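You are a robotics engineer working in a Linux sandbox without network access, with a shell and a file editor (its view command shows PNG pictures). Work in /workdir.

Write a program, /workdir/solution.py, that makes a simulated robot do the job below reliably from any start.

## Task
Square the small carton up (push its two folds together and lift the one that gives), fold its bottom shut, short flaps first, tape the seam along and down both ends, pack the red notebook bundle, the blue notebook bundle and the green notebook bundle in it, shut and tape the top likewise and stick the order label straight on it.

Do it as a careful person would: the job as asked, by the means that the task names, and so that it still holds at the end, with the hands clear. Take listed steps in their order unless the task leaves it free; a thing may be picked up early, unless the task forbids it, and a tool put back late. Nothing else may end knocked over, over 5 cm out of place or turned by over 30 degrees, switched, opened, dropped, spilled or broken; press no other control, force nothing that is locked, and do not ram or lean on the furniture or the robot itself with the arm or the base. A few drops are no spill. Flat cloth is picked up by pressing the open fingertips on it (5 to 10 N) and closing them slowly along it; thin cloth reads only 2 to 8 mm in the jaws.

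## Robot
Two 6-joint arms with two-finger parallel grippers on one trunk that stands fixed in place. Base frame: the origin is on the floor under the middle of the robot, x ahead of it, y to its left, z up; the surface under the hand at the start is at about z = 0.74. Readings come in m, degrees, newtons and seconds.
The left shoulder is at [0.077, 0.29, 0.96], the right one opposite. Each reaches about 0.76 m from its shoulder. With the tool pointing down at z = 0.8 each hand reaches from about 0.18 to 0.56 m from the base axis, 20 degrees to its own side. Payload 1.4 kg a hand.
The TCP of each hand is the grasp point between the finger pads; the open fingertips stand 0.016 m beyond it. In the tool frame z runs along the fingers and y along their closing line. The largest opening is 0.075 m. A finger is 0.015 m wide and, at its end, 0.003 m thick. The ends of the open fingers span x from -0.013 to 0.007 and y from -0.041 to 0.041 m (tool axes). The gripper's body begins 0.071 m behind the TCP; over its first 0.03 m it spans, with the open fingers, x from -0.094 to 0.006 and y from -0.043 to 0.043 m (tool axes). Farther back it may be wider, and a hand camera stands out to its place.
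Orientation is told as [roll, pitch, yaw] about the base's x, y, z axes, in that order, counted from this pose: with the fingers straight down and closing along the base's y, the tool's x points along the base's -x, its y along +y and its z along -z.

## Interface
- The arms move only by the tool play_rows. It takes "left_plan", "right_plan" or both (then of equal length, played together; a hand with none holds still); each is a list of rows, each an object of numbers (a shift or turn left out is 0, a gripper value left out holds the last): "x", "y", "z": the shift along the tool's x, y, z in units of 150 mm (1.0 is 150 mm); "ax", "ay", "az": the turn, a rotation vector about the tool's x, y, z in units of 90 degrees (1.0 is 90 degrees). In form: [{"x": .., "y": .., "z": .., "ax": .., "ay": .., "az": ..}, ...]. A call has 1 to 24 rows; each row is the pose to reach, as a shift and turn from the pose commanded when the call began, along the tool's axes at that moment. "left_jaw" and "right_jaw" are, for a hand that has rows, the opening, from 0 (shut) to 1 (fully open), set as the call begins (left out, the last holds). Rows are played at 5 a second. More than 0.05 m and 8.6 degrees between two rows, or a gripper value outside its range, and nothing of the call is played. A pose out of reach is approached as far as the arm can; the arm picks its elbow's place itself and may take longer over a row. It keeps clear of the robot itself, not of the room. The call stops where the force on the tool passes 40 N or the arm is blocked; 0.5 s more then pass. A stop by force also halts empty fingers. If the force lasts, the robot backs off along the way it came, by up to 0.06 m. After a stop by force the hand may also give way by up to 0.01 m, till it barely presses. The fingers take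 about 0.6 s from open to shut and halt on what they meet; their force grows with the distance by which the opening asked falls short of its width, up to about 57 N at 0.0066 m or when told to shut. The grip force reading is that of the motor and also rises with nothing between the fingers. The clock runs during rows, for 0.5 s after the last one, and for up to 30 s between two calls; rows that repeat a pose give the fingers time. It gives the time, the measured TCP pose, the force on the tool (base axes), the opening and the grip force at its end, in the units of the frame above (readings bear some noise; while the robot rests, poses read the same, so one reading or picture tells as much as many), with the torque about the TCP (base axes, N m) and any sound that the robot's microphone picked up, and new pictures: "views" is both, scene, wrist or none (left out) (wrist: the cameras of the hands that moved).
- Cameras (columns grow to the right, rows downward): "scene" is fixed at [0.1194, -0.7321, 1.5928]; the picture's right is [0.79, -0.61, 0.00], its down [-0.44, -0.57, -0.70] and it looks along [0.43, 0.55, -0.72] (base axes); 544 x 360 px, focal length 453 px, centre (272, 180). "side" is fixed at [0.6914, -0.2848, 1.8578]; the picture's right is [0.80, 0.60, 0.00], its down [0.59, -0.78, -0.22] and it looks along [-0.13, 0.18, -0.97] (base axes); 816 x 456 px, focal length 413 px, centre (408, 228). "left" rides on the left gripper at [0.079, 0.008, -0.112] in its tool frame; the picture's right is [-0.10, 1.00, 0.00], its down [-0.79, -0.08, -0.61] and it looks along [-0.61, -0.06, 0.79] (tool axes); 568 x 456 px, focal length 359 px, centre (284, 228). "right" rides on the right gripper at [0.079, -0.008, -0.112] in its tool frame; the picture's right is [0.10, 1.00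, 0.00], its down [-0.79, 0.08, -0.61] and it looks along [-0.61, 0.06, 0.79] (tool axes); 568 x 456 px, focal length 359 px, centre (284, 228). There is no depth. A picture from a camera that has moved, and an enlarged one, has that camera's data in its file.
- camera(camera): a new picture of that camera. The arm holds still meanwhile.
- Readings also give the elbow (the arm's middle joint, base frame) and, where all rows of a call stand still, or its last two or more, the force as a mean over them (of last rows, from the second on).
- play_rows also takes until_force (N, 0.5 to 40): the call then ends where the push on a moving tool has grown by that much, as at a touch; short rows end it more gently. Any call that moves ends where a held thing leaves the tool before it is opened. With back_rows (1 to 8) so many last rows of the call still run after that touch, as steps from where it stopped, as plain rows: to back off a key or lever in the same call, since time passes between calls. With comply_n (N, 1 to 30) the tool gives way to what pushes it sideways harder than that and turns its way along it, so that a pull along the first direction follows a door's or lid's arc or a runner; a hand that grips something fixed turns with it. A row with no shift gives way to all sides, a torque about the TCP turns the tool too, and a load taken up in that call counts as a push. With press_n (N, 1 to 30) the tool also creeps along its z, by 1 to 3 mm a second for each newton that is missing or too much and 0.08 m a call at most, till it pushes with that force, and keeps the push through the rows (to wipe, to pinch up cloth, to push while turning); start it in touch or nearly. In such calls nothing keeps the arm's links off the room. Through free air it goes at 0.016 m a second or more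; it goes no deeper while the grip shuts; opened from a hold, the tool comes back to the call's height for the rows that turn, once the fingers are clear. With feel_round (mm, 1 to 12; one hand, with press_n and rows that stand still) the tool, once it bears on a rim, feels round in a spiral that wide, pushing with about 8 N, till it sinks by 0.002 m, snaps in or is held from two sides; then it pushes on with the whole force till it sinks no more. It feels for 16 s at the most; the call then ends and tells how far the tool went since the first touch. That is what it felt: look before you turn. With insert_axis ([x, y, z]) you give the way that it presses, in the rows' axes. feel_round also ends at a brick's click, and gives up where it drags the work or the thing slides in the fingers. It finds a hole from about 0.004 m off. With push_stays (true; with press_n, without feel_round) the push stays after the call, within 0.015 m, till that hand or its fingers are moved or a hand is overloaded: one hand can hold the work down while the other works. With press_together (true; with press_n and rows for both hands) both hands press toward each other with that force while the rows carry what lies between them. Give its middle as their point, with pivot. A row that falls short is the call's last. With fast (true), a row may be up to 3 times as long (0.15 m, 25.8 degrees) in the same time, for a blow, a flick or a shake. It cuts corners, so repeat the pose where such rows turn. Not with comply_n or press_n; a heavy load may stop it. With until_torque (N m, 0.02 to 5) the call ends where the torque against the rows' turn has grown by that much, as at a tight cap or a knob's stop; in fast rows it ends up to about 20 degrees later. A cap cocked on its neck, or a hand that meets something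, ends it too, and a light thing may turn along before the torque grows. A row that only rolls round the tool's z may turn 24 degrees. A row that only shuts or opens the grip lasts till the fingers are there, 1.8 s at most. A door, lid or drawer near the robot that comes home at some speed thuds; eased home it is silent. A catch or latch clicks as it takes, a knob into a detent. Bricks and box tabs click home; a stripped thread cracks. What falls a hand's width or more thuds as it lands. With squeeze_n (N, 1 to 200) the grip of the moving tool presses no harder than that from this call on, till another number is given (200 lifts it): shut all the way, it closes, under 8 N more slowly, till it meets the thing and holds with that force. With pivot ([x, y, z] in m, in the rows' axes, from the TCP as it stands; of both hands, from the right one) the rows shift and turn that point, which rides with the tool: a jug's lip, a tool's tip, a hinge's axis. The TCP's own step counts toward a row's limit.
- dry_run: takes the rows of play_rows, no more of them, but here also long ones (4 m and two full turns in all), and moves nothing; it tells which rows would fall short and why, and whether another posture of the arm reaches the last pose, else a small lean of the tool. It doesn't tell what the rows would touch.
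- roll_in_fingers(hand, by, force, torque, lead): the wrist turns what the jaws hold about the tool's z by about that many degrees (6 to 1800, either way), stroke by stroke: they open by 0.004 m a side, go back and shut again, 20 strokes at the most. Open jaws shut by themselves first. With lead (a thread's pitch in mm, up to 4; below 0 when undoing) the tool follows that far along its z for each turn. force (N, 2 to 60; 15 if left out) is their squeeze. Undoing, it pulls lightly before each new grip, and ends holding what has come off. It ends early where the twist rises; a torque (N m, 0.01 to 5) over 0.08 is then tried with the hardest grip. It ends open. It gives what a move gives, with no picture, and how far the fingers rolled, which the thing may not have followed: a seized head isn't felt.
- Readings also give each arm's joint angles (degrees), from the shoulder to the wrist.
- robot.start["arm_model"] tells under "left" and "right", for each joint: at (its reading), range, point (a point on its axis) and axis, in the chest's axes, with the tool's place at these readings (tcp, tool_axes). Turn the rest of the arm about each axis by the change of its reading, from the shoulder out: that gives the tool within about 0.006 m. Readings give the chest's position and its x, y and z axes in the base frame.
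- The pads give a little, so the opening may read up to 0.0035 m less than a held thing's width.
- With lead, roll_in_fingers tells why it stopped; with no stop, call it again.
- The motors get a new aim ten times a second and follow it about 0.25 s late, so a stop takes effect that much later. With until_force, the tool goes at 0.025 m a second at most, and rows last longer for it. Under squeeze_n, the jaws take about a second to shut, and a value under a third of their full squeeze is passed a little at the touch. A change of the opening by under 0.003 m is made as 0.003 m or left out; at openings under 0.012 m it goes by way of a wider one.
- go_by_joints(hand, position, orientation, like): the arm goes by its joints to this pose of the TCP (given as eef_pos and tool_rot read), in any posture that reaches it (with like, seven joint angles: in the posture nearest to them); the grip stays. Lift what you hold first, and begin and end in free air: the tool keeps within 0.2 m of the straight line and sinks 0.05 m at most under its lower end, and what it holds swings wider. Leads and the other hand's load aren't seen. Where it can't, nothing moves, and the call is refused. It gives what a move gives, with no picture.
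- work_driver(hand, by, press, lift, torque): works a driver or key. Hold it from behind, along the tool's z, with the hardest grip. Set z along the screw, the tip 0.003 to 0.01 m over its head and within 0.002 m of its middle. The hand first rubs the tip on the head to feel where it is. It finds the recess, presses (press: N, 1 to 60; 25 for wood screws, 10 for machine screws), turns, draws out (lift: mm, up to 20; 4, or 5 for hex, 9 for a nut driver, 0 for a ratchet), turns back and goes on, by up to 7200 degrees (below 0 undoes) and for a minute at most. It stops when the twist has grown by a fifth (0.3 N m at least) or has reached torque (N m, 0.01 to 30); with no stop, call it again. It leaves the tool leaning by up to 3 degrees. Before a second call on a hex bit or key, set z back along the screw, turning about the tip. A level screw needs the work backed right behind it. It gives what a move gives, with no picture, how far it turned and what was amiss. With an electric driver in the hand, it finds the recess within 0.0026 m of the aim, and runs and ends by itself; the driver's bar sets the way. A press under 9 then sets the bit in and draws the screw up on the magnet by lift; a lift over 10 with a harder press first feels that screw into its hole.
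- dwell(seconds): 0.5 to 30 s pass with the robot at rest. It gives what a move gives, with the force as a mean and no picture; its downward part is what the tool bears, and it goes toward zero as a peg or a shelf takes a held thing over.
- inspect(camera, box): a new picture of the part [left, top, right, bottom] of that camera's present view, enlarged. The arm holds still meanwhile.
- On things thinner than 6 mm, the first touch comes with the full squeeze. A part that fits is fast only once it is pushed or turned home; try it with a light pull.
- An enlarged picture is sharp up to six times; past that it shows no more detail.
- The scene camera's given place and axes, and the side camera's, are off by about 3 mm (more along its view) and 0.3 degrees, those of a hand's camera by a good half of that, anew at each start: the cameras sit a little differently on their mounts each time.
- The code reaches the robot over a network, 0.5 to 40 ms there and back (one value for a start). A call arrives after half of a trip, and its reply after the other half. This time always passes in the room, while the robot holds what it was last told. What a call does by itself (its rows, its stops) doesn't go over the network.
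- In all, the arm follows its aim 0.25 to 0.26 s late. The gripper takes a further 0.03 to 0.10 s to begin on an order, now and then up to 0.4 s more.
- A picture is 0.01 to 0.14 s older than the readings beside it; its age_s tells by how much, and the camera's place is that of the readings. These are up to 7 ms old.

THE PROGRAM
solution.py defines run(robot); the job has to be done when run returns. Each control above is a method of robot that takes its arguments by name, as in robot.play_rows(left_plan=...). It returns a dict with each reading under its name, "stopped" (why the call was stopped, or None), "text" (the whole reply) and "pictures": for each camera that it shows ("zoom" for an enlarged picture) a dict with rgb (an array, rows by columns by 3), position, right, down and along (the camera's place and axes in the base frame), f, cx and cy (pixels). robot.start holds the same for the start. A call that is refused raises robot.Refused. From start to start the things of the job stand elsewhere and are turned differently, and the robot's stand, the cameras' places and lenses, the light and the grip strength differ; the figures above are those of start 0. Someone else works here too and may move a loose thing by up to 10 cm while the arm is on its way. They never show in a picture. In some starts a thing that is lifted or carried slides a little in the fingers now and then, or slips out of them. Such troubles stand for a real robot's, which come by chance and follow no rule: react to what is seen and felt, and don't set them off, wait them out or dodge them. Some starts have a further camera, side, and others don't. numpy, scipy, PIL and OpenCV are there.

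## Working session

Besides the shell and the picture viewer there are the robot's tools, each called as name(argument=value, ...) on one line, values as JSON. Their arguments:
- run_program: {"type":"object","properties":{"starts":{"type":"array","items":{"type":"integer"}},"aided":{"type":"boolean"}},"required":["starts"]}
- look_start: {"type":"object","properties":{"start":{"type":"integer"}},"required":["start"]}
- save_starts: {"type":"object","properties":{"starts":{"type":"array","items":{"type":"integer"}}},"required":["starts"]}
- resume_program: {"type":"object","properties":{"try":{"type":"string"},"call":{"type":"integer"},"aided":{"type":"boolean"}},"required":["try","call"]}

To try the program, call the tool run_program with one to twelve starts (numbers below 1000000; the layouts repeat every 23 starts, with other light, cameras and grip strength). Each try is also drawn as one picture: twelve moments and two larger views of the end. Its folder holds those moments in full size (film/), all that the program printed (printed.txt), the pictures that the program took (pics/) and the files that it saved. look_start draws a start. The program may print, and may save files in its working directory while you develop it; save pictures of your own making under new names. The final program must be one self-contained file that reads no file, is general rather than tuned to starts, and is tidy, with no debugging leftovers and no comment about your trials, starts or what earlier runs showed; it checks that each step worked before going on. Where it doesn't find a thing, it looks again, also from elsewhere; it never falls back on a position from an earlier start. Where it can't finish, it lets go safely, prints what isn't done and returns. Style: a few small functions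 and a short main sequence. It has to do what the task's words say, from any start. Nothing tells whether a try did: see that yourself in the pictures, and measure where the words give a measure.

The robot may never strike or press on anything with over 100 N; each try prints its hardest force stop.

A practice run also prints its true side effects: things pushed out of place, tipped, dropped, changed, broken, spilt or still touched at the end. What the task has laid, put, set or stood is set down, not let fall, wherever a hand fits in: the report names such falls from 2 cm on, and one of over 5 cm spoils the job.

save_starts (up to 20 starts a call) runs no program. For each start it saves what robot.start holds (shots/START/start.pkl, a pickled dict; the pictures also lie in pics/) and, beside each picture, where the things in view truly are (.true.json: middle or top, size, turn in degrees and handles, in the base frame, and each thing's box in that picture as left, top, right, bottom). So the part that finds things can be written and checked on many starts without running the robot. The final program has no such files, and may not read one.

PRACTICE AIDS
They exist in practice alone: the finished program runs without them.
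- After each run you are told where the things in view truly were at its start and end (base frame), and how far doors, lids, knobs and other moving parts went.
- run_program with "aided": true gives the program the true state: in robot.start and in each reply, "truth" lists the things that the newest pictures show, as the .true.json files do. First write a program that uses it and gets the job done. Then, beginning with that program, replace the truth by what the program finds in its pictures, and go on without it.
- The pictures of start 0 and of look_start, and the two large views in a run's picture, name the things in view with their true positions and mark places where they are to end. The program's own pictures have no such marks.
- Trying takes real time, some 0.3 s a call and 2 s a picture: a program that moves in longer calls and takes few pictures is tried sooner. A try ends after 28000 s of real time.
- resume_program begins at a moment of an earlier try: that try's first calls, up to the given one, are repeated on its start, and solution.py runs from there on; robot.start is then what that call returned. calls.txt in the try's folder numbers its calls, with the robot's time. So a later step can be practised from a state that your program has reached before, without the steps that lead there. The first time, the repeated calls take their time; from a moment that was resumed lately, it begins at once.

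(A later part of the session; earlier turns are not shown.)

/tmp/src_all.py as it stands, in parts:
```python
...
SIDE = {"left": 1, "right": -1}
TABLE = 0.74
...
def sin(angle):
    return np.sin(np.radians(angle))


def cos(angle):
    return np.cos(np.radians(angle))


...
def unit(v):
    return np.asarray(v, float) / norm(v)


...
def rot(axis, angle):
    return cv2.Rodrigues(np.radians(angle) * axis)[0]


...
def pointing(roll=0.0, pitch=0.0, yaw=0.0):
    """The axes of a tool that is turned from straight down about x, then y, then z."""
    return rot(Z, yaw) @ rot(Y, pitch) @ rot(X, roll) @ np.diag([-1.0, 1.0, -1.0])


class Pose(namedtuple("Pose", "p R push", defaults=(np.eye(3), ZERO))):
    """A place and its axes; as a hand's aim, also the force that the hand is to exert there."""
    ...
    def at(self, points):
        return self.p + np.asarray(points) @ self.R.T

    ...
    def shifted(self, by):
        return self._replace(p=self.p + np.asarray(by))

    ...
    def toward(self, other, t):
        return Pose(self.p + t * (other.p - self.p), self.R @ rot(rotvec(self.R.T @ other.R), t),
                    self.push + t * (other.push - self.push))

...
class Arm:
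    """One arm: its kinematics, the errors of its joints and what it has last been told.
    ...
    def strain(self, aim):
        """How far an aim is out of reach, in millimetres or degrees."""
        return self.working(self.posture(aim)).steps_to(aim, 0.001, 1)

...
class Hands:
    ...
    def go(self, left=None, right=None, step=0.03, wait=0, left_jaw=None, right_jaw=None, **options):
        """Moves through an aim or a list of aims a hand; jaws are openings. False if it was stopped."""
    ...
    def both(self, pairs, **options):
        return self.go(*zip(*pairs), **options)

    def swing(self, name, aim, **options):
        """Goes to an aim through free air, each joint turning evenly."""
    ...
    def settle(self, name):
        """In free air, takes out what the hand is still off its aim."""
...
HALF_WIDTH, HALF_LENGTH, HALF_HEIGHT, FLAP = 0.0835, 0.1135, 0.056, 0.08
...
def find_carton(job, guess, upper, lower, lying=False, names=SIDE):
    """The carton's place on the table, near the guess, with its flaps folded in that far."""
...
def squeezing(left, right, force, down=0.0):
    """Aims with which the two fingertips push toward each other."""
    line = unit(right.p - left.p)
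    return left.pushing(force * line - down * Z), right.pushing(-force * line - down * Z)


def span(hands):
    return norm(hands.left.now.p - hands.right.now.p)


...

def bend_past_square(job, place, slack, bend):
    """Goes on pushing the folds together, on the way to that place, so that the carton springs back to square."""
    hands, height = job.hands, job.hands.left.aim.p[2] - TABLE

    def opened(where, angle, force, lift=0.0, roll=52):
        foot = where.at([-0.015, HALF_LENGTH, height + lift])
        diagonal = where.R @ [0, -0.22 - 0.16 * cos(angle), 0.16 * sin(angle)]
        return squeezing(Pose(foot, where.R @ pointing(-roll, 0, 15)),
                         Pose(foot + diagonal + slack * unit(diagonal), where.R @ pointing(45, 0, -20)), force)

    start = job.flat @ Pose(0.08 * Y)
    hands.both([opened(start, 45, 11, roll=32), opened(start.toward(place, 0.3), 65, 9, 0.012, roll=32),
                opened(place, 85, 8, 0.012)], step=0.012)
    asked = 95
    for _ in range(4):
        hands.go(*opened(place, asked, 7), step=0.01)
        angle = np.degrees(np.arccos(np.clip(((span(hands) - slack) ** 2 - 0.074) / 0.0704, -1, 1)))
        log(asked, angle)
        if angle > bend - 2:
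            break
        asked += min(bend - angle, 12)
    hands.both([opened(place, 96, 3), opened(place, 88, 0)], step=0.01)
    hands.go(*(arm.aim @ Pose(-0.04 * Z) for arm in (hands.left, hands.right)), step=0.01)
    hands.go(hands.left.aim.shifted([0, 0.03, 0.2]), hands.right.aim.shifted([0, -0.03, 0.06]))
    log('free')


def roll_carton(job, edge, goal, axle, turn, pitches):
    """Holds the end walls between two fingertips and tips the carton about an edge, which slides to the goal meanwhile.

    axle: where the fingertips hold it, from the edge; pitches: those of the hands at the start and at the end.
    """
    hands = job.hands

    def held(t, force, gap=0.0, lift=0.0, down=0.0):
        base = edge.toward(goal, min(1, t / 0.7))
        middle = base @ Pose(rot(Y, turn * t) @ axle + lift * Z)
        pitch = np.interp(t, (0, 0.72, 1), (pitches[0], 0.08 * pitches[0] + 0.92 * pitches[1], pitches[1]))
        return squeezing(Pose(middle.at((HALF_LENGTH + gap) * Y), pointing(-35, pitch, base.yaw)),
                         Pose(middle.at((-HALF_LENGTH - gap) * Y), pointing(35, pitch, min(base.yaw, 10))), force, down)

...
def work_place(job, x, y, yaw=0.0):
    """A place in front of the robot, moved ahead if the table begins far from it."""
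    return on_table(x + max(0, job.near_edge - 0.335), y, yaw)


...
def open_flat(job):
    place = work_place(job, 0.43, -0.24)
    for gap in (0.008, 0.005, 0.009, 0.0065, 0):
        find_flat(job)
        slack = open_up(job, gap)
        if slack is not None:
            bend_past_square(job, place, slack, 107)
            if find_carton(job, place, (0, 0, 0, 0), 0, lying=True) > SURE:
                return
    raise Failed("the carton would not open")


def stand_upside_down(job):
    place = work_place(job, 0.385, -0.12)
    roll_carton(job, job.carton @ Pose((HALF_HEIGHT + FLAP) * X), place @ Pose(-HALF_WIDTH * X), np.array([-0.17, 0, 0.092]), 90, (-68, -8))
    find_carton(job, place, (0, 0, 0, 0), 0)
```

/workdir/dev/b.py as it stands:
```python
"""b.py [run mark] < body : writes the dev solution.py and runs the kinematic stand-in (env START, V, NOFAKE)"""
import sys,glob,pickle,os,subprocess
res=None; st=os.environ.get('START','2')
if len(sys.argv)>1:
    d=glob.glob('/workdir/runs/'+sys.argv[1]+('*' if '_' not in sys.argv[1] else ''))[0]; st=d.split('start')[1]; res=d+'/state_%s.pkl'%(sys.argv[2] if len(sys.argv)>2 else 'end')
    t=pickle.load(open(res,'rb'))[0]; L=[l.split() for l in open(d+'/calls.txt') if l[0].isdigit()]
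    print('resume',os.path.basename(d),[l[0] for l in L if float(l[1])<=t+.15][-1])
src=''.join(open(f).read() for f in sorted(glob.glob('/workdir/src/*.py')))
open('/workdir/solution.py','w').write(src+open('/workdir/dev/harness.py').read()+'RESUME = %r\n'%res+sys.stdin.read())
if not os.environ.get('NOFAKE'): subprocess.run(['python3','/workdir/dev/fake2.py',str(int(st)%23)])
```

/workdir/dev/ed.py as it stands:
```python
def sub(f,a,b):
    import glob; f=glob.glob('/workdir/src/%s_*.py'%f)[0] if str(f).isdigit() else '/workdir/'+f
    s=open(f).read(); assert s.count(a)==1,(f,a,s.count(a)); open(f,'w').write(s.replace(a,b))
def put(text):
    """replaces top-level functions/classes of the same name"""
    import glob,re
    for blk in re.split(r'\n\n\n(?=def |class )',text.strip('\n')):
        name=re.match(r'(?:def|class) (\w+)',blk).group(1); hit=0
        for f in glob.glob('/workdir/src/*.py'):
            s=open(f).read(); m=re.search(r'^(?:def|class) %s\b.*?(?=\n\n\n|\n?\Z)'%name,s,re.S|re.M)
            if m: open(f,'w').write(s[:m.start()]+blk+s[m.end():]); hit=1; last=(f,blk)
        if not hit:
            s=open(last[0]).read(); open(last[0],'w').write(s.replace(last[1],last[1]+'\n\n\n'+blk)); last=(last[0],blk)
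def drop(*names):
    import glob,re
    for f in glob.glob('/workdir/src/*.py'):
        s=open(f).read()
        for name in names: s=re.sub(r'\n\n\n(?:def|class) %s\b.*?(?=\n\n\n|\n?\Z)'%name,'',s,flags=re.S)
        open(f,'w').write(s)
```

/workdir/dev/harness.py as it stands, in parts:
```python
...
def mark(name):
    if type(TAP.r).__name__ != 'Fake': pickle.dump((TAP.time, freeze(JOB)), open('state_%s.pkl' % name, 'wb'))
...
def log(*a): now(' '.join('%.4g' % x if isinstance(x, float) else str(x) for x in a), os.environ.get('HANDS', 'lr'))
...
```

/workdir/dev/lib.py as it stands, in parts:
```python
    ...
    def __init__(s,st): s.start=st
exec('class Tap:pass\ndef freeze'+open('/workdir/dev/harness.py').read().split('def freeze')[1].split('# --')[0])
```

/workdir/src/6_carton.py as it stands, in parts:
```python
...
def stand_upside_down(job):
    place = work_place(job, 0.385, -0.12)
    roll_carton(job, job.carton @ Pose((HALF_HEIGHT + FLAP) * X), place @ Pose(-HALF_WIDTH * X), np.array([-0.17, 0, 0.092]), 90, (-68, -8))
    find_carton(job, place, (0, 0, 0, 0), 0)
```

resume_program(try="052_start5", call=112, aided=true)

```text
start 5: the program ran to its end; ended at 218 s after 40 calls; force stops 0; side effects: none; picture: runs/056_start5/film.png
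truly, at the start (base frame, m): small carton middle [0.47, -0.159, 0.742], turned -86.0 degrees; notebook bundle middle [0.351, 0.031, 0.786], turned 10.0 degrees; small carton inside top [0.421, -0.162, 0.823], turned -86.0 degrees; notebook bundle middle [0.39, 0.181, 0.786], turned -175.0 degrees; notebook bundle middle [0.502, 0.194, 0.786], turned -68.0 degrees; order label middle [0.552, 0.049, 0.815], turned -72.0 degrees; small carton left bottom flap middle [0.376, -0.135, 0.748], turned to 0.0 degrees (shut 90.0, open 0.0); small carton front bottom flap middle [0.374, -0.166, 0.742], turned to 0.0 degrees (shut 90.0, open 0.0); small carton left wall middle [0.468, -0.129, 0.748], turned to 2.0 degrees (shut 90.0, open 0.0); small carton back bottom flap middle [0.385, -0.325, 0.751], turned to 0.0 degrees (shut 90.0, open 0.0); small carton right bottom flap middle [0.391, -0.355, 0.745], turned to -0.0 degrees (shut 90.0, open 0.0); small carton left top flap middle [0.56, -0.122, 0.748], turned to 0.0 degrees (shut 90.0, open 0.0); small carton back wall middle [0.482, -0.318, 0.751], turned to 178.0 degrees (shut 90.0, open 0.0); small carton front top flap middle [0.566, -0.152, 0.742], turned to 0.0 degrees (shut 90.0, open 0.0); small carton right wall middle [0.484, -0.348, 0.745], turned to 2.0 degrees (shut 90.0, open 0.0); label feeder middle [0.576, 0.057, 0.777], turned -72.0 degrees
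truly, at the end (base frame, m): small carton middle [0.377, -0.053, 0.742], turned -78.0 degrees; notebook bundle middle [0.505, 0.305, 0.786], turned 91.0 degrees; small carton inside top [0.329, -0.063, 0.824], turned -78.0 degrees; notebook bundle middle [0.39, 0.181, 0.786], turned -175.0 degrees; notebook bundle middle [0.502, 0.194, 0.786], turned -68.0 degrees; order label middle [0.552, 0.049, 0.815], turned -72.0 degrees; small carton back bottom flap middle [0.3, -0.158, 0.88], turned to 0.1 degrees (shut 90.0, open 0.0); small carton left wall middle [0.364, 0.013, 0.812], turned to 57.0 degrees (shut 90.0, open 0.0); small carton left bottom flap middle [0.273, -0.005, 0.812], turned to 0.0 degrees (shut 90.0, open 0.0); small carton back wall middle [0.395, -0.139, 0.88], turned to 123.0 degrees (shut 90.0, open 0.0); small carton right bottom flap middle [0.318, -0.223, 0.81], turned to 0.6 degrees (shut 90.0, open 0.0); small carton left top flap middle [0.454, 0.031, 0.812], turned to 0.5 degrees (shut 90.0, open 0.0); small carton right wall middle [0.408, -0.205, 0.81], turned to 57.0 degrees (shut 90.0, open 0.0); small carton back top flap middle [0.489, -0.119, 0.88], turned to 0.1 degrees (shut 90.0, open 0.0); small carton right top flap middle [0.499, -0.187, 0.81], turned to -0.0 degrees (shut 90.0, open 0.0); small carton front bottom flap middle [0.283, -0.073, 0.742], turned to -0.0 degrees (shut 90.0, open 0.0)
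truly, parts that move: small carton left bottom flap turns from 90 (shut) to 0 (open) degrees: 0 at the start, 0 to 0 on the way, 0 at the end; small carton front bottom flap turns from 90 (shut) to 0 (open) degrees: 0 at the start, 0 to 0.1 on the way, -0 at the end; small carton left wall turns from 90 (shut) to 0 (open) degrees: 2 at the start, 2 to 124 on the way, 57 at the end; small carton back bottom flap turns from 90 (shut) to 0 (open) degrees: 0 at the start, 0 to 0.1 on the way, 0.1 at the end; small carton right bottom flap turns from 90 (shut) to 0 (open) degrees: -0 at the start, -0 to 0.7 on the way, 0.6 at the end; small carton left top flap turns from 90 (shut) to 0 (open) degrees: 0 at the start, 0 to 0.7 on the way, 0.5 at the end; small carton back wall turns from 90 (shut) to 0 (open) degrees: 178 at the start, 56 to 178 on the way, 123 at the end; small carton front top flap turns from 90 (shut) to 0 (open) degrees: 0 at the start, 0 to 1.1 on the way, 1.1 at the end
  fit_flat 158s [ 0.404 -0.21   3.   ] 0.9526248516388204
8 -0.0006195  [ 0.405 -0.207  0.762] (5.0, 4) l [ 0.365 -0.011  0.746] e[-9. -7.  1.] F[ 0.  7. -3.] r [ 0.405 -0.403  0.775] e[ 1.  7. -5.] F[  3. -11.  -2.]
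12 -0.001616 lw=7 [ 0.405 -0.206  0.762] (5.0, 2) l [ 0.365 -0.011  0.746] e[-10.  -7.   1.] F[-0. 13. -2.] r [ 0.405 -0.402  0.775] e[ 0.  8. -5.] F[  2. -13.  -1.]
16 -0.003956 lw=14 [ 0.401 -0.205  0.763] (7.0, 0) l [ 0.355 -0.013  0.746] e[-19.  -9.   1.] F[ 2. 15. -4.] r [ 0.408 -0.4    0.779] e[ 4.  9. -7.] F[  1. -16.   1.]
12 -0.01581 lw=32 [ 0.399 -0.195  0.786] (8.0, 0) l [ 0.352 -0.013  0.745] e[-22.  -9.   0.] F[ 1. 10. -4.] r [ 0.407 -0.38   0.825] e[ 4. 13. -0.] F[  2. -13.   4.]
95 123.7 lw=124 [ 0.462 -0.25   0.842] (-8.0, 10) l [ 0.404 -0.161  0.789] e[-11. -35.  44.] F[-4.  5.  1.] r [ 0.412 -0.323  0.908] e[-3. 21. -5.] F[ 4. -4.  0.]
free lw=61 [ 0.447 -0.295  0.814] (-9.0, 0) l [ 0.404 -0.067  0.966] e[-3. -1. -4.] F[-2.  0. -3.] r [ 0.405 -0.418  1.   ] e[-0.  2. -1.] F[-1.  1. -3.]
  find_carton 190s (0.444 -0.295 -9.2) skew -27.0 sure 0.96 true [ 0.447 -0.295  0.814] [-9.0] lw=61
axle 0.2371 lw=71 [ 0.454 -0.289  0.819] (-12.0, 0) l [ 0.441 -0.169  0.841] e[12.  8.  9.] F[ 2. 12.  3.] r [ 0.395 -0.402  0.833] e[ 2. -0.  1.] F[-3. -9. -0.]
65 lw=75 [ 0.324 -0.116  0.893] (7.0, 34) l [0.293 0.003 0.922] e[-19.   9. -17.] F[-3.  8. -3.] r [ 0.319 -0.232  0.939] e[ 7.  2. -0.] F[-2. -8. -1.]
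90 lw=54 [ 0.394 -0.102  0.855] (14.0, 18) l [ 0.372 -0.012  0.903] e[-22.  -6.  -7.] F[-4.  4.  1.] r [ 0.39  -0.222  0.907] e[-4. 11. -3.] F[-5. -2. -1.]
  find_carton 218s (0.385 -0.080 22.4) skew -20.4 sure 0.65 true [ 0.386 -0.096  0.811] [12.0] lw=57
```

View /workdir/runs/056_start5/film.png

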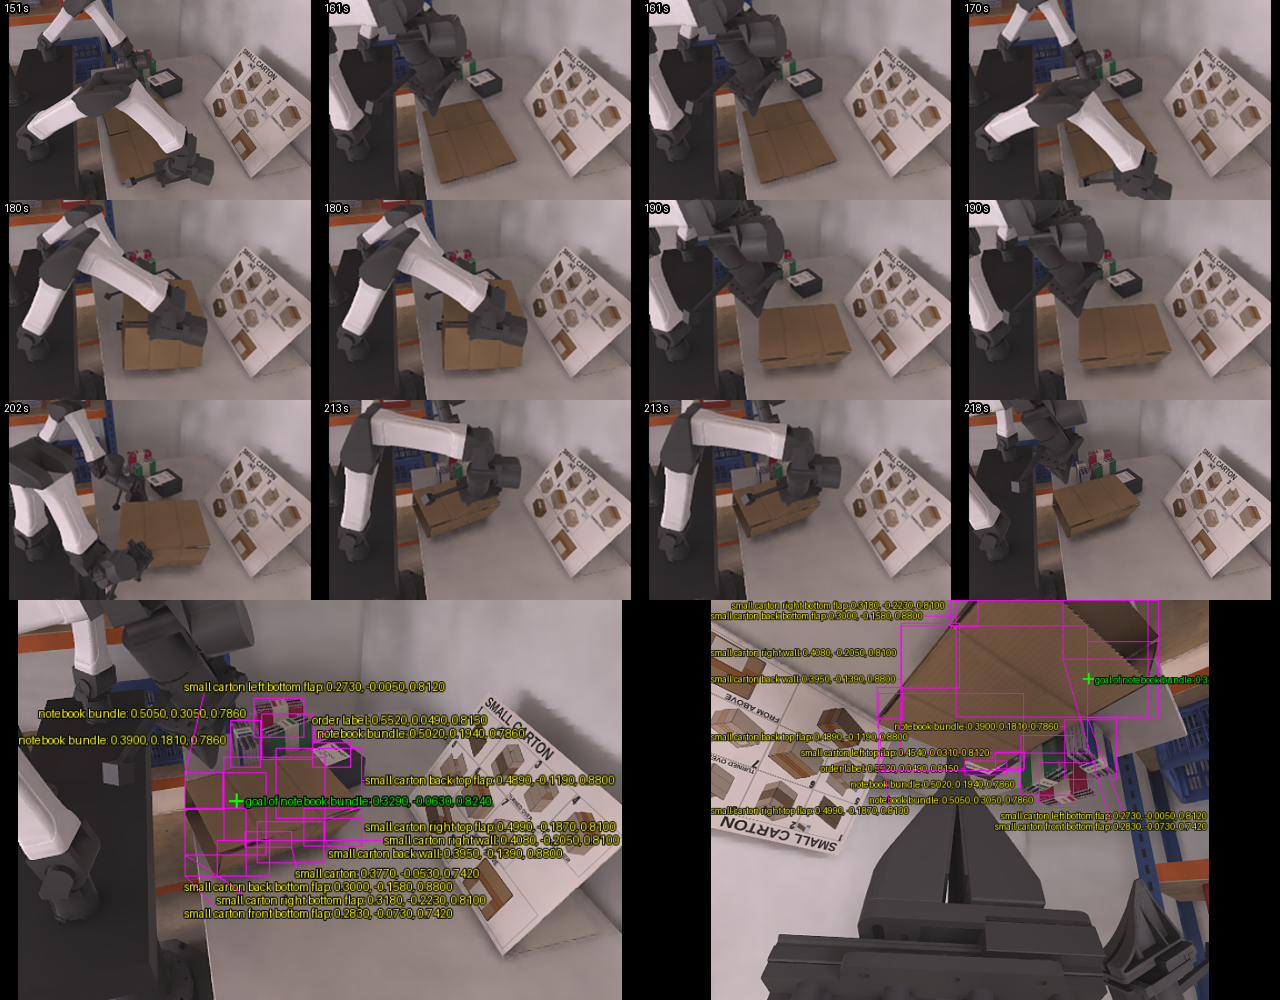

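```bash
cd /workdir && for f in $(grep -l "lw=1[01][0-9]" runs/0[0-3]*/printed.txt | head -6); do echo $f; grep -o "^.\{0,14\} lw=[0-9]*\|F *\[[^]]*\]" $f | tr '\n' ' ' | cut -c1-700; echo; done; sed -n 115,135p runs/056*/calls.txt | cut -c1-120
```

```text
runs/027_start2/printed.txt
F [ 0.  1. -5.] F [-0.  0.  1.] 

runs/028_start2/printed.txt

runs/032_start2/printed.txt
F [ 0. -1.  1.] 

runs/033_start2/printed.txt

runs/034_start2/printed.txt
F [1. 6. 1.] F [  6. -11.  -1.] F [2. 7. 0.] F [-5. -7. -2.] 

115 157.5 s play_rows
116 157.5 s camera
117 157.6 s inspect
118 157.6 s inspect
119 161.2 s play_rows
120 163.8 s play_rows
121 165.1 s play_rows
122 167.5 s play_rows
123 168.6 s play_rows
124 170.3 s play_rows
125 171.3 s play_rows
126 172.2 s play_rows
127 174.4 s play_rows
128 178.2 s play_rows
129 179.6 s play_rows
130 181.2 s play_rows
131 182.5 s play_rows
132 184.5 s play_rows
133 187.8 s play_rows
134 187.9 s camera
135 190.4 s play_rows
```

```bash
cd /workdir && for r in 027 028 032 033 034; do echo $r; grep "lw=" runs/${r}*/printed.txt | cut -c1-150 | tail -9; done
```

```text
027
 t=56 kbf=0 ktf=0 kw=88 ftf=0 lbf=0 ltf=0 lw=91 rbf=0 rtf=0 rw=91 ([0.423, -0.162, 0.754], -86.0, 6)
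85 117 kbf=0 ktf=0 kw=60 ftf=0 lbf=0 ltf=0 lw=119 rbf=0 rtf=0 rw=119 ([0.422, -0.236, 0.774], -92.0, 17) FL [0. 2. 2.] FR [-7.  4.  0.]
112 132 kbf=0 ktf=0 kw=45 ftf=0 lbf=0 ltf=3 lw=135 rbf=0 rtf=0 rw=135 ([0.421, -0.233, 0.764], -92.0, 11) FL [ 2.  2. -1.] FR [ 3. -7.  3.]
 t=61 kbf=0 ktf=0 kw=45 ftf=0 lbf=0 ltf=3 lw=135 rbf=0 rtf=0 rw=135 ([0.421, -0.233, 0.764], -92.0, 11)
100 119 kbf=0 ktf=0 kw=57 ftf=0 lbf=0 ltf=1 lw=122 rbf=0 rtf=0 rw=122 ([0.422, -0.233, 0.758], -92.0, 8) FL [-1.  0.  3.] FR [-5.  3.  2.]
92 102 kbf=0 ktf=0 kw=71 ftf=0 lbf=0 ltf=1 lw=109 rbf=0 rtf=0 rw=109 ([0.423, -0.247, 0.742], -92.0, 0) FL [-2.  0.  2.] FR [-3.  4. -0.]
86 91 kbf=0 ktf=0 kw=77 ftf=0 lbf=0 ltf=1 lw=102 rbf=0 rtf=0 rw=102 ([0.423, -0.247, 0.742], -92.0, 0) FL [ 3. -2. -1.] FR [-5.  5.  1.]
 t=66 kbf=0 ktf=0 kw=101 ftf=0 lbf=0 ltf=1 lw=78 rbf=0 rtf=0 rw=78 ([0.423, -0.247, 0.742], -92.0, 0)
 t=66 kbf=0 ktf=0 kw=101 ftf=0 lbf=0 ltf=1 lw=78 rbf=0 rtf=0 rw=78 ([0.423, -0.247, 0.742], -92.0, 0)
028
held kbf=0 ktf=0 kw=45 ftf=0 lbf=0 ltf=3 lw=135 rbf=0 rtf=0 rw=135 ([0.421, -0.233, 0.764], -92.0, 11) FL [-1.  4. -2.] FR [ 3. -7.  5.]
112 0.169 kbf=0 ktf=0 kw=46 ftf=0 lbf=0 ltf=3 lw=133 rbf=0 rtf=0 rw=133 ([0.421, -0.232, 0.76], -92.0, 9) FL [2. 0. 0.] FR [ 1. -2.  2.]
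112 0.195 kbf=0 ktf=0 kw=54 ftf=0 lbf=0 ltf=1 lw=125 rbf=0 rtf=0 rw=125 ([0.423, -0.231, 0.747], -92.0, 3) FL [ 0.  1. -0.] FR [ 3. -2.  1.]
100 0.235 kbf=0 ktf=0 kw=69 ftf=0 lbf=0 ltf=1 lw=110 rbf=0 rtf=0 rw=110 ([0.424, -0.232, 0.742], -92.0, 0) FL [ 0. -1.  1.] FR [-4.  4.  0.]
90 0.260 kbf=0 ktf=0 kw=79 ftf=0 lbf=0 ltf=1 lw=100 rbf=0 rtf=0 rw=100 ([0.424, -0.232, 0.742], -92.0, 0) FL [-0. -0.  2.] FR [-4.  5. -0.]
80 0.283 kbf=0 ktf=0 kw=89 ftf=0 lbf=0 ltf=1 lw=91 rbf=0 rtf=0 rw=91 ([0.424, -0.232, 0.742], -92.0, 0) FL [-0. -0.  2.] FR [-6.  5.  3.]
70 0.304 kbf=0 ktf=0 kw=98 ftf=0 lbf=0 ltf=1 lw=81 rbf=0 rtf=0 rw=81 ([0.424, -0.232, 0.742], -92.0, 0) FL [-0.  0.  2.] FR [-5.  3.  4.]
free kbf=0 ktf=0 kw=102 fbf=0 lbf=0 ltf=1 lw=77 rbf=0 rtf=0 rw=77 ([0.424, -0.232, 0.742], -92.0, 0) FL [ 3. -3. -2.] FR [-6.  6. -2.]
 t=116 kbf=0 ktf=0 kw=102 fbf=0 lbf=0 ltf=1 lw=77 rbf=0 rtf=0 rw=77 ([0.424, -0.232, 0.742], -92.0, 0)
032
 t=132 kbf=0 ktf=0 kw=107 fbf=0 lbf=0 ltf=0 lw=72 rbf=0 rtf=0 rw=72 ([0.353, -0.236, 0.876], -80.0, 90)
 kbf=0 kw=107 fbf=1 ftf=0 lbf=0 ltf=0 lw=72 rbf=0 rtf=0 rw=72 ([0.355, -0.235, 0.876], -80.0, 90) FL [ 0. -1.  1.] FR [-6.  5. -1.]
 t=143 kbf=0 kw=107 fbf=0 ftf=0 lbf=0 ltf=0 lw=72 rbf=0 rtf=0 rw=72 ([0.354, -0.235, 0.878], -80.0, 90)
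2 kbf=0 kw=104 fbf=0 ftf=0 lbf=0 ltf=0 lw=75 rbf=0 rtf=0 rw=75 ([0.354, -0.235, 0.879], -79.0, 91) FL [-0.  2.  0.] FR [ 2. -3.  0.]
4 kbf=0 kw=99 fbf=0 ftf=0 lbf=0 ltf=0 lw=81 rbf=0 rtf=0 rw=81 ([0.353, -0.235, 0.88], -79.0, 91) FL [-1.  2.  0.] FR [-1. -0. -2.]
6 kbf=0 kw=93 fbf=0 ftf=0 lbf=0 ltf=0 lw=86 rbf=1 rtf=0 rw=86 ([0.353, -0.234, 0.88], -79.0, 91) FL [-1.  1.  0.] FR [ 1. -3. -1.]
8 kbf=0 kw=89 fbf=0 ftf=0 lbf=0 ltf=0 lw=90 rbf=2 rtf=0 rw=90 ([0.353, -0.234, 0.88], -79.0, 91) FL [-0.  2.  0.] FR [ 3. -6.  1.]
10 kbf=0 kw=84 fbf=0 ftf=0 lbf=0 ltf=0 lw=96 rbf=2 rtf=0 rw=96 ([0.353, -0.233, 0.88], -79.0, 91) FL [-2.  2.  1.] FR [ 3. -4. -0.]
13 kbf=0 kw=77 fbf=0 ftf=0 lbf=0 ltf=0 lw=102 rbf=4 rtf=0 rw=102 ([0.352, -0.233, 0.88], -79.0, 91) FL [-1.  3.  1.] FR [ 4. -5.  0.]
033
12 kbf=0 kw=80 fbf=0 ftf=0 lbf=0 ltf=0 lw=99 rbf=9 rtf=0 rw=99 ([0.352, -0.225, 0.879], -79.0, 90) FL [-1.  3.  1.] FR [ 6. -9.  2.]
20 kbf=0 kw=80 fbf=0 ftf=0 lbf=0 ltf=0 lw=99 rbf=9 rtf=0 rw=99 ([0.351, -0.223, 0.88], -79.0, 90) FL [-2.  4.  3.] FR [ 5. -8.  1.]
30 kbf=0 kw=80 fbf=0 ftf=0 lbf=0 ltf=0 lw=99 rbf=9 rtf=0 rw=99 ([0.35, -0.222, 0.88], -79.0, 90) FL [-2.  4.  2.] FR [ 5. -9.  2.]
45 kbf=0 ktf=0 kw=78 fbf=0 ftf=0 lbf=0 ltf=0 lw=101 rbf=9 rtf=0 rw=101 ([0.35, -0.221, 0.881], -79.0, 90) FL [-2.  6.  3.] FR [ 5. -9.  3.]
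60 kbf=0 ktf=0 kw=76 fbf=0 ftf=0 lbf=0 ltf=0 lw=104 rbf=9 rtf=0 rw=104 ([0.35, -0.219, 0.881], -79.0, 91) FL [-1.  5.  3.] FR [  6. -10.   2.]
75 kbf=0 ktf=0 kw=74 fbf=0 ftf=0 lbf=0 ltf=0 lw=105 rbf=5 rtf=0 rw=105 ([0.35, -0.219, 0.881], -79.0, 91) FL [-2.  4.  3.] FR [ 5. -8.  1.]
90 kbf=0 ktf=0 kw=55 fbf=0 ftf=2 lbf=0 ltf=0 lw=124 rbf=3 rtf=0 rw=124 ([0.348, -0.219, 0.881], -79.0, 91) FL [-2.  4.  3.] FR [ 3. -4.  4.]
105 kbf=0 ktf=0 kw=56 fbf=0 ftf=3 lbf=0 ltf=0 lw=123 rbf=3 rtf=0 rw=123 ([0.347, -0.22, 0.881], -79.0, 92) FL [-1.  3.  3.] FR [ 3. -2.  4.]
 t=159 kbf=0 ktf=0 kw=80 fbf=0 ftf=1 lbf=0 ltf=0 lw=100 rbf=1 rtf=0 rw=100 ([0.346, -0.229, 0.882], -80.0, 91)
034
 t=138 kbf=-1 kw=106 fbf=0 ftf=0 lbf=3 ltf=0 lw=73 rbf=11 rtf=0 rw=73 ([0.341, -0.217, 0.88], -81.0, 90)
 kbf=-6 ktf=0 kw=109 fbf=0 lbf=6 ltf=0 lw=70 rbf=24 rtf=0 rw=70 ([0.33, -0.233, 0.884], -77.0, 91) FL [9. 3. 2.] FR [-7. -5. -1.]
 kbf=-6 ktf=0 kw=99 fbf=0 lbf=7 ltf=0 lw=80 rbf=24 rtf=0 rw=80 ([0.3, -0.103, 0.883], -84.0, 90) FL [1. 6. 1.] FR [  6. -11.  -1.]
 t=142 kbf=-6 ktf=0 kw=99 fbf=0 lbf=7 ltf=0 lw=80 rbf=24 rtf=0 rw=80 ([0.3, -0.103, 0.883], -84.0, 90)
 kbf=-3 kw=63 fbf=-8 ftf=1 lbf=11 ltf=0 lw=116 rbf=21 rtf=0 rw=116 ([0.313, -0.135, 0.879], -95.0, 89) FL [2. 7. 0.] FR [-5. -7. -2.]
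 t=144 kbf=-3 kw=63 fbf=-8 ftf=1 lbf=11 ltf=0 lw=116 rbf=21 rtf=0 rw=116 ([0.313, -0.135, 0.879], -95.0, 89)
 kbf=-1 ktf=0 kw=81 fbf=-1 lbf=1 ltf=0 lw=98 rbf=10 rtf=0 rw=98 ([0.301, -0.122, 0.876], -87.0, 90) FL [ 6. -4. -1.] FR [2. 0. 0.]
 t=145 kbf=-1 ktf=0 kw=81 fbf=-1 lbf=1 ltf=0 lw=98 rbf=10 rtf=0 rw=98 ([0.301, -0.122, 0.876], -87.0, 90)
```

```bash
cd /workdir && cat > /tmp/e.py <<'EOF'
import sys; sys.path.insert(0,'/workdir/dev')
from ed import *
put('''
def bend_past_square(job, place, slack, bend):
    """Goes on pushing the folds together, on the way to that place, so that the carton springs back to square."""
    hands, height = job.hands, job.hands.left.aim.p[2] - TABLE

    def opened(where, angle, force, lift=0.0, roll=52):
        tipped = where @ Pose(np.array([-0.015, -0.11, height + lift]), rot(X, 0.75 * max(0, angle - 100)))
        left, right = tipped.at([(0, 0.22, 0), (0, -0.16 * cos(angle), 0.16 * sin(angle))])
        return squeezing(Pose(left, where.R @ pointing(-roll, 0, 15)),
                         Pose(right + slack * unit(right - left), where.R @ pointing(45, 0, -20)), force)

    start = job.flat @ Pose(0.08 * Y)
    hands.both([opened(start, 45, 8, roll=32), opened(start.toward(place, 0.3), 65, 5, 0.008, roll=32),
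                opened(place, 85, 3, 0.008), opened(place, 100, 2)], step=0.012)
    asked = bend - 20
    for _ in range(5):
        hands.go(*opened(place, asked, 2), step=0.01)
        angle = np.degrees(np.arccos(np.clip(((span(hands) - slack) ** 2 - 0.074) / 0.0704, -1, 1)))
        log(asked, angle)
        if angle > bend - 2:
            break
        asked += min(bend - angle, 12)
    hands.both([opened(place, 120, 2), opened(place, 100, 1), opened(place, 85, 0)], step=0.01)
    log('85')
    hands.go(*(arm.aim @ Pose(-0.04 * Z) for arm in (hands.left, hands.right)), step=0.01)
    hands.go(hands.left.aim.shifted([0, 0.03, 0.2]), hands.right.aim.shifted([0, -0.03, 0.06]))


def roll_carton(job, edge, goal, axle, turn, pitches):
    """Holds the end walls between two fingertips and tips the carton about an edge, which goes to the goal meanwhile.

    axle: where the fingertips hold it, from the edge; pitches: those of the hands at the start and at the end.
    """
    hands = job.hands

    def held(t, force, gap=0.004, lift=0.0, down=0.0):
        base = edge.toward(goal, min(1, t / 0.7))
        middle = base @ Pose(rot(Y, turn * t) @ axle + lift * Z)
        pitch = np.interp(t, (0, 0.72), pitches)
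        return squeezing(Pose(middle.at((HALF_LENGTH + gap) * Y), pointing(-35, pitch, base.yaw)),
                         Pose(middle.at((-HALF_LENGTH - gap) * Y), pointing(35, pitch, min(base.yaw, 10))), force, down)

    for name, aim in zip(SIDE, held(0, 0, 0.07, 0.25 - axle[2])):
        hands.swing(name, aim, **{name + "_jaw": 0})
    hands.both([held(0, 0, 0.06, 0.04), held(0, 0, 0.025)])
    for name in SIDE:
        hands.settle(name)
    hands.both([held(0, 0), held(0, 5)], step=0.008)
    log('axle', span(hands))
    hands.both([held(t, 5, lift=0.01 + 0.02 * t) for t in np.linspace(0.05, 0.72, 8)], step=0.012)
    log('65')
    hands.both([held(t, 5, down=2) for t in np.linspace(0.72, 1, 6)], step=0.012)
    log('90')
    hands.both([held(1, 0), held(1, 0, 0.03)], step=0.008)
    hands.both([held(1, 0, 0.06, 0.03), held(1, 0, 0.07, 0.25 - (rot(Y, turn) @ axle)[2])])


def carry_by_flaps(job, height, goal):
    """Takes the carton by its two short flaps, whose tips are at that height, and sets it down square at the goal."""
    hands = job.hands

    def held(place, lift, skew=0.0):
        return [place @ Pose(np.array([0, side * (HALF_LENGTH - 0.004), height - 0.028 + lift]), pointing(0, -22, skew))
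                for side in SIDE.values()]

    for name, aim in zip(SIDE, held(job.carton, 0.06, job.skew)):
        hands.swing(name, aim, **{name + "_jaw": 0.06})
    hands.go(*held(job.carton, 0, job.skew), step=0.015)
    for name in SIDE:
        hands.settle(name)
    hands.go(*held(job.carton, 0, job.skew), left_jaw=0, right_jaw=0, wait=3)
    log('flaps', hands.left.width, hands.right.width)
    hands.both([held(job.carton, 0.012), held(goal, 0.012)], step=0.015)
    for name in SIDE:
        hands.settle(name)
    hands.go(*held(goal, -0.002), step=0.005)
    log('down')
    hands.go(*held(goal, -0.002), left_jaw=0.04, right_jaw=0.04, wait=2)
    hands.go(*held(goal, 0.06))
''')
sub(6,'slack, 107','slack, 142')
EOF
python3 /tmp/e.py; cat > /tmp/body.py <<'EOF'
def body(job):
    open_flat(job); mark('open'); stand_upside_down(job); mark('stood')
    place=work_place(job,.385,-.115)
    carry_by_flaps(job,.268,place); find_carton(job, place, (0, 0, 0, 0), 0)
EOF
python3 dev/b.py 052 slid < /tmp/body.py; python3 - <<'EOF'
import sys; sys.path.insert(0,'/workdir/dev')
from lib import *
import lib
s=lib.start(2)
L,R=Arm('left',s),Arm('right',s)
for x in (.31,.35,.39):
  for z in (.91,.96):
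    print(x,z,[(p,int(L.strain(Pose(np.array([x,0,z]),pointing(-35,p)))),int(R.strain(Pose(np.array([x,-.235,z]),pointing(35,p))))) for p in (-8,0,8,15,22)])
EOF
```

```text
fake 5 t=88
    relaxed left carry_by_flaps 5.38 [1044] [ 46.  36.  41.  82. 106.  43.]
resume 052_start5 112
0.31 0.91 [(-8, 0, 0), (0, 0, 0), (8, 0, 0), (15, 0, 0), (22, 0, 0)]
0.31 0.96 [(-8, 0, 0), (0, 0, 0), (8, 0, 0), (15, 0, 0), (22, 0, 5)]
0.35 0.91 [(-8, 0, 0), (0, 0, 0), (8, 0, 0), (15, 0, 0), (22, 0, 0)]
0.35 0.96 [(-8, 0, 0), (0, 0, 0), (8, 0, 0), (15, 0, 2), (22, 0, 8)]
0.39 0.91 [(-8, 0, 0), (0, 0, 0), (8, 0, 0), (15, 0, 0), (22, 0, 4)]
0.39 0.96 [(-8, 0, 0), (0, 0, 0), (8, 0, 0), (15, 0, 5), (22, 0, 11)]
```

```bash
cd /workdir && python3 - <<'EOF'
import sys; sys.path.insert(0,'/workdir/dev')
from ed import *
sub(6,'(-68, -8)','(-68, 4)')
sub(6,'pointing(0, -22, skew)','pointing(0, -28, skew)')
EOF
python3 dev/b.py 052 slid < /tmp/body.py
```

```text
fake 5 t=89
    relaxed right stand_upside_down>roll_carton 4.73 [1020] [-17.  26.  75.  88.  57. -17.]
resume 052_start5 112
```

resume_program(try="052_start5", call=112, aided=true)

```text
start 5: the program ran to its end; ended at 257 s after 68 calls; force stops 0; side effects: none; picture: runs/057_start5/film.png
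truly, at the start (base frame, m): small carton middle [0.47, -0.159, 0.742], turned -86.0 degrees; notebook bundle middle [0.351, 0.031, 0.786], turned 10.0 degrees; small carton inside top [0.421, -0.162, 0.823], turned -86.0 degrees; notebook bundle middle [0.39, 0.181, 0.786], turned -175.0 degrees; notebook bundle middle [0.502, 0.194, 0.786], turned -68.0 degrees; order label middle [0.552, 0.049, 0.815], turned -72.0 degrees; small carton left bottom flap middle [0.376, -0.135, 0.748], turned to 0.0 degrees (shut 90.0, open 0.0); small carton front bottom flap middle [0.374, -0.166, 0.742], turned to 0.0 degrees (shut 90.0, open 0.0); small carton left wall middle [0.468, -0.129, 0.748], turned to 2.0 degrees (shut 90.0, open 0.0); small carton back bottom flap middle [0.385, -0.325, 0.751], turned to 0.0 degrees (shut 90.0, open 0.0); small carton right bottom flap middle [0.391, -0.355, 0.745], turned to -0.0 degrees (shut 90.0, open 0.0); small carton left top flap middle [0.56, -0.122, 0.748], turned to 0.0 degrees (shut 90.0, open 0.0); small carton back wall middle [0.482, -0.318, 0.751], turned to 178.0 degrees (shut 90.0, open 0.0); small carton front top flap middle [0.566, -0.152, 0.742], turned to 0.0 degrees (shut 90.0, open 0.0); small carton right wall middle [0.484, -0.348, 0.745], turned to 2.0 degrees (shut 90.0, open 0.0); label feeder middle [0.576, 0.057, 0.777], turned -72.0 degrees
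truly, at the end (base frame, m): small carton middle [0.31, -0.114, 0.876], turned -89.0 degrees; notebook bundle middle [0.505, 0.305, 0.786], turned 91.0 degrees; small carton inside top [0.392, -0.112, 0.926], turned -89.0 degrees; notebook bundle middle [0.39, 0.181, 0.786], turned -175.0 degrees; notebook bundle middle [0.502, 0.194, 0.786], turned -68.0 degrees; order label middle [0.552, 0.049, 0.815], turned -72.0 degrees; small carton left bottom flap middle [0.389, -0.002, 0.969], turned to 1.1 degrees (shut 90.0, open 0.0); small carton right bottom flap middle [0.394, -0.224, 0.969], turned to 1.2 degrees (shut 90.0, open 0.0); small carton front bottom flap middle [0.31, -0.114, 0.973], turned to 0.1 degrees (shut 90.0, open 0.0); small carton left wall middle [0.389, -0.001, 0.876], turned to 88.8 degrees (shut 90.0, open 0.0); small carton right wall middle [0.394, -0.225, 0.876], turned to 88.8 degrees (shut 90.0, open 0.0); small carton back bottom flap middle [0.473, -0.113, 0.973], turned to 0.0 degrees (shut 90.0, open 0.0); small carton back wall middle [0.473, -0.113, 0.876], turned to 91.2 degrees (shut 90.0, open 0.0); small carton left top flap middle [0.389, -0.001, 0.784], turned to 0.0 degrees (shut 90.0, open 0.0); small carton right top flap middle [0.394, -0.226, 0.784], turned to -0.7 degrees (shut 90.0, open 0.0); small carton front top flap middle [0.309, -0.114, 0.78], turned to -0.6 degrees (shut 90.0, open 0.0)
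truly, parts that move: small carton left bottom flap turns from 90 (shut) to 0 (open) degrees: 0 at the start, 0 to 2 on the way, 1.1 at the end; small carton front bottom flap turns from 90 (shut) to 0 (open) degrees: 0 at the start, 0 to 0.1 on the way, 0.1 at the end; small carton left wall turns from 90 (shut) to 0 (open) degrees: 2 at the start, 2 to 135 on the way, 88.8 at the end; small carton back bottom flap turns from 90 (shut) to 0 (open) degrees: 0 at the start, 0 to 0 on the way, 0 at the end; small carton right bottom flap turns from 90 (shut) to 0 (open) degrees: -0 at the start, -0 to 2.2 on the way, 1.2 at the end; small carton left top flap turns from 90 (shut) to 0 (open) degrees: 0 at the start, 0 to 0 on the way, 0 at the end; small carton back wall turns from 90 (shut) to 0 (open) degrees: 178 at the start, 45 to 178 on the way, 91.2 at the end; small carton front top flap turns from 90 (shut) to 0 (open) degrees: 0 at the start, -0.6 to 3.3 on the way, -0.6 at the end
l [ 0.357 -0.011  0.746] e[-18.  -8.   1.] F[ 3.  8. -4.] r [ 0.408 -0.378  0.824] e[ 3. 12. -1.] F[  2. -13.   3.]
122 122.6 lw=122 [ 0.433 -0.23   0.849] (0.0, 12) l [ 0.406 -0.141  0.8  ] e[-9. -2. -8.] F[ 1.  1. -4.] r [ 0.415 -0.315  0.903] e[-0.  3. -3.] F[ 2. -4.  0.]
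134 134.1 lw=135 [ 0.434 -0.231  0.862] (0.0, 20) l [ 0.407 -0.152  0.831] e[-8. -0. -9.] F[-0.  4. -3.] r [ 0.414 -0.308  0.899] e[-1.  3. -2.] F[ 3. -5.  0.]
141.9 134.6 lw=135 [ 0.438 -0.23   0.864] (0.0, 22) l [ 0.41  -0.151  0.836] e[ -5.  11. -24.] F[-1.  6. -4.] r [ 0.417 -0.308  0.9  ] e[ 2. -2.  1.] F[-1. -4.  2.]
149.4 134.7 ftf=3 lw=135 [ 0.444 -0.231  0.867] (0.0, 25) l [ 0.417 -0.15   0.843] e[  2.  24. -35.] F[-2. 11. -6.] r [ 0.422 -0.31   0.899] e[ 7. -8.  4.] F[  2. -10.   4.]
156.7 135.1 lw=135 [ 0.448 -0.233  0.871] (-2.0, 27) l [ 0.424 -0.15   0.85 ] e[  9.  38. -44.] F[-8. 18. -3.] r [ 0.424 -0.311  0.899] e[  9. -14.   8.] F[  0. -10.   7.]
85 lw=89 [ 0.43  -0.259  0.824] (-1.0, 0) l [ 0.416 -0.132  0.75 ] e[ 1. -2.  5.] F[ 2. -1. -0.] r [ 0.415 -0.373  0.913] e[0. 2. 1.] F[-5.  3. -2.]
  find_carton 200s (0.428 -0.258 -1.9) skew -0.2 sure 0.97 true [ 0.43  -0.259  0.824] [-1.0] lw=89
axle 0.2358 lw=88 [ 0.43  -0.261  0.825] (-1.0, 0) l [ 0.396 -0.14   0.833] e[-2. -1.  1.] F[-1. 11.  2.] r [ 0.392 -0.376  0.835] e[ 2. -2.  3.] F[ 1. -8. -2.]
65 lw=87 [ 0.312 -0.124  0.914] (1.0, 70) l [0.304 0.    0.95 ] e[-9.  3. -7.] F[-7.  8. -4.] r [ 0.315 -0.237  0.958] e[3. 0. 1.] F[-4. -4. -2.]
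90 ktf=4 lw=87 [ 0.377 -0.126  0.876] (3.0, 90) l [ 0.379 -0.002  0.904] e[-14.   0.  -6.] F[-10.   9.   0.] r [ 0.395 -0.238  0.911] e[ 1. -1.  1.] F[-6. -6.  1.]
  find_carton 231s (0.375 -0.125 1.8) skew -1.0 sure 0.91 true [ 0.378 -0.125  0.876] [2.0] lw=87
flaps 0.0025 0.0025 lw=88 [ 0.379 -0.13   0.876] (3.0, 90) l [ 0.371 -0.012  0.979] e[-0.  4. -1.] F[0. 0. 0.] r [ 0.378 -0.237  0.98 ] e[-0. -3.  0.] F[ 2. -1.  2.]
down lw=89 [ 0.392 -0.117  0.879] (1.0, 90) l [ 0.387 -0.001  0.985] e[2. 4. 7.] F[ 5. -5.  4.] r [ 0.387 -0.225  0.98 ] e[ 2. -1.  2.] F[ 4. -0.  4.]
  NOTE 249 left hand out of reach, approached as far as the arm can row 1 (row 1: the arm can't take that pose from this posture; short by 0.0 m and 4.0 degrees)
  NOTE 250 left hand out of reach, approached as far as the arm can row 2 (row 2: joint 4 at its end (1 is at the shoulder); short by 0.009 m and 0.0 degrees)
  find_carton 257s (0.390 -0.113 0.0) skew 0.0 sure 0.89 true [ 0.392 -0.113  0.876] [1.0] lw=88
```

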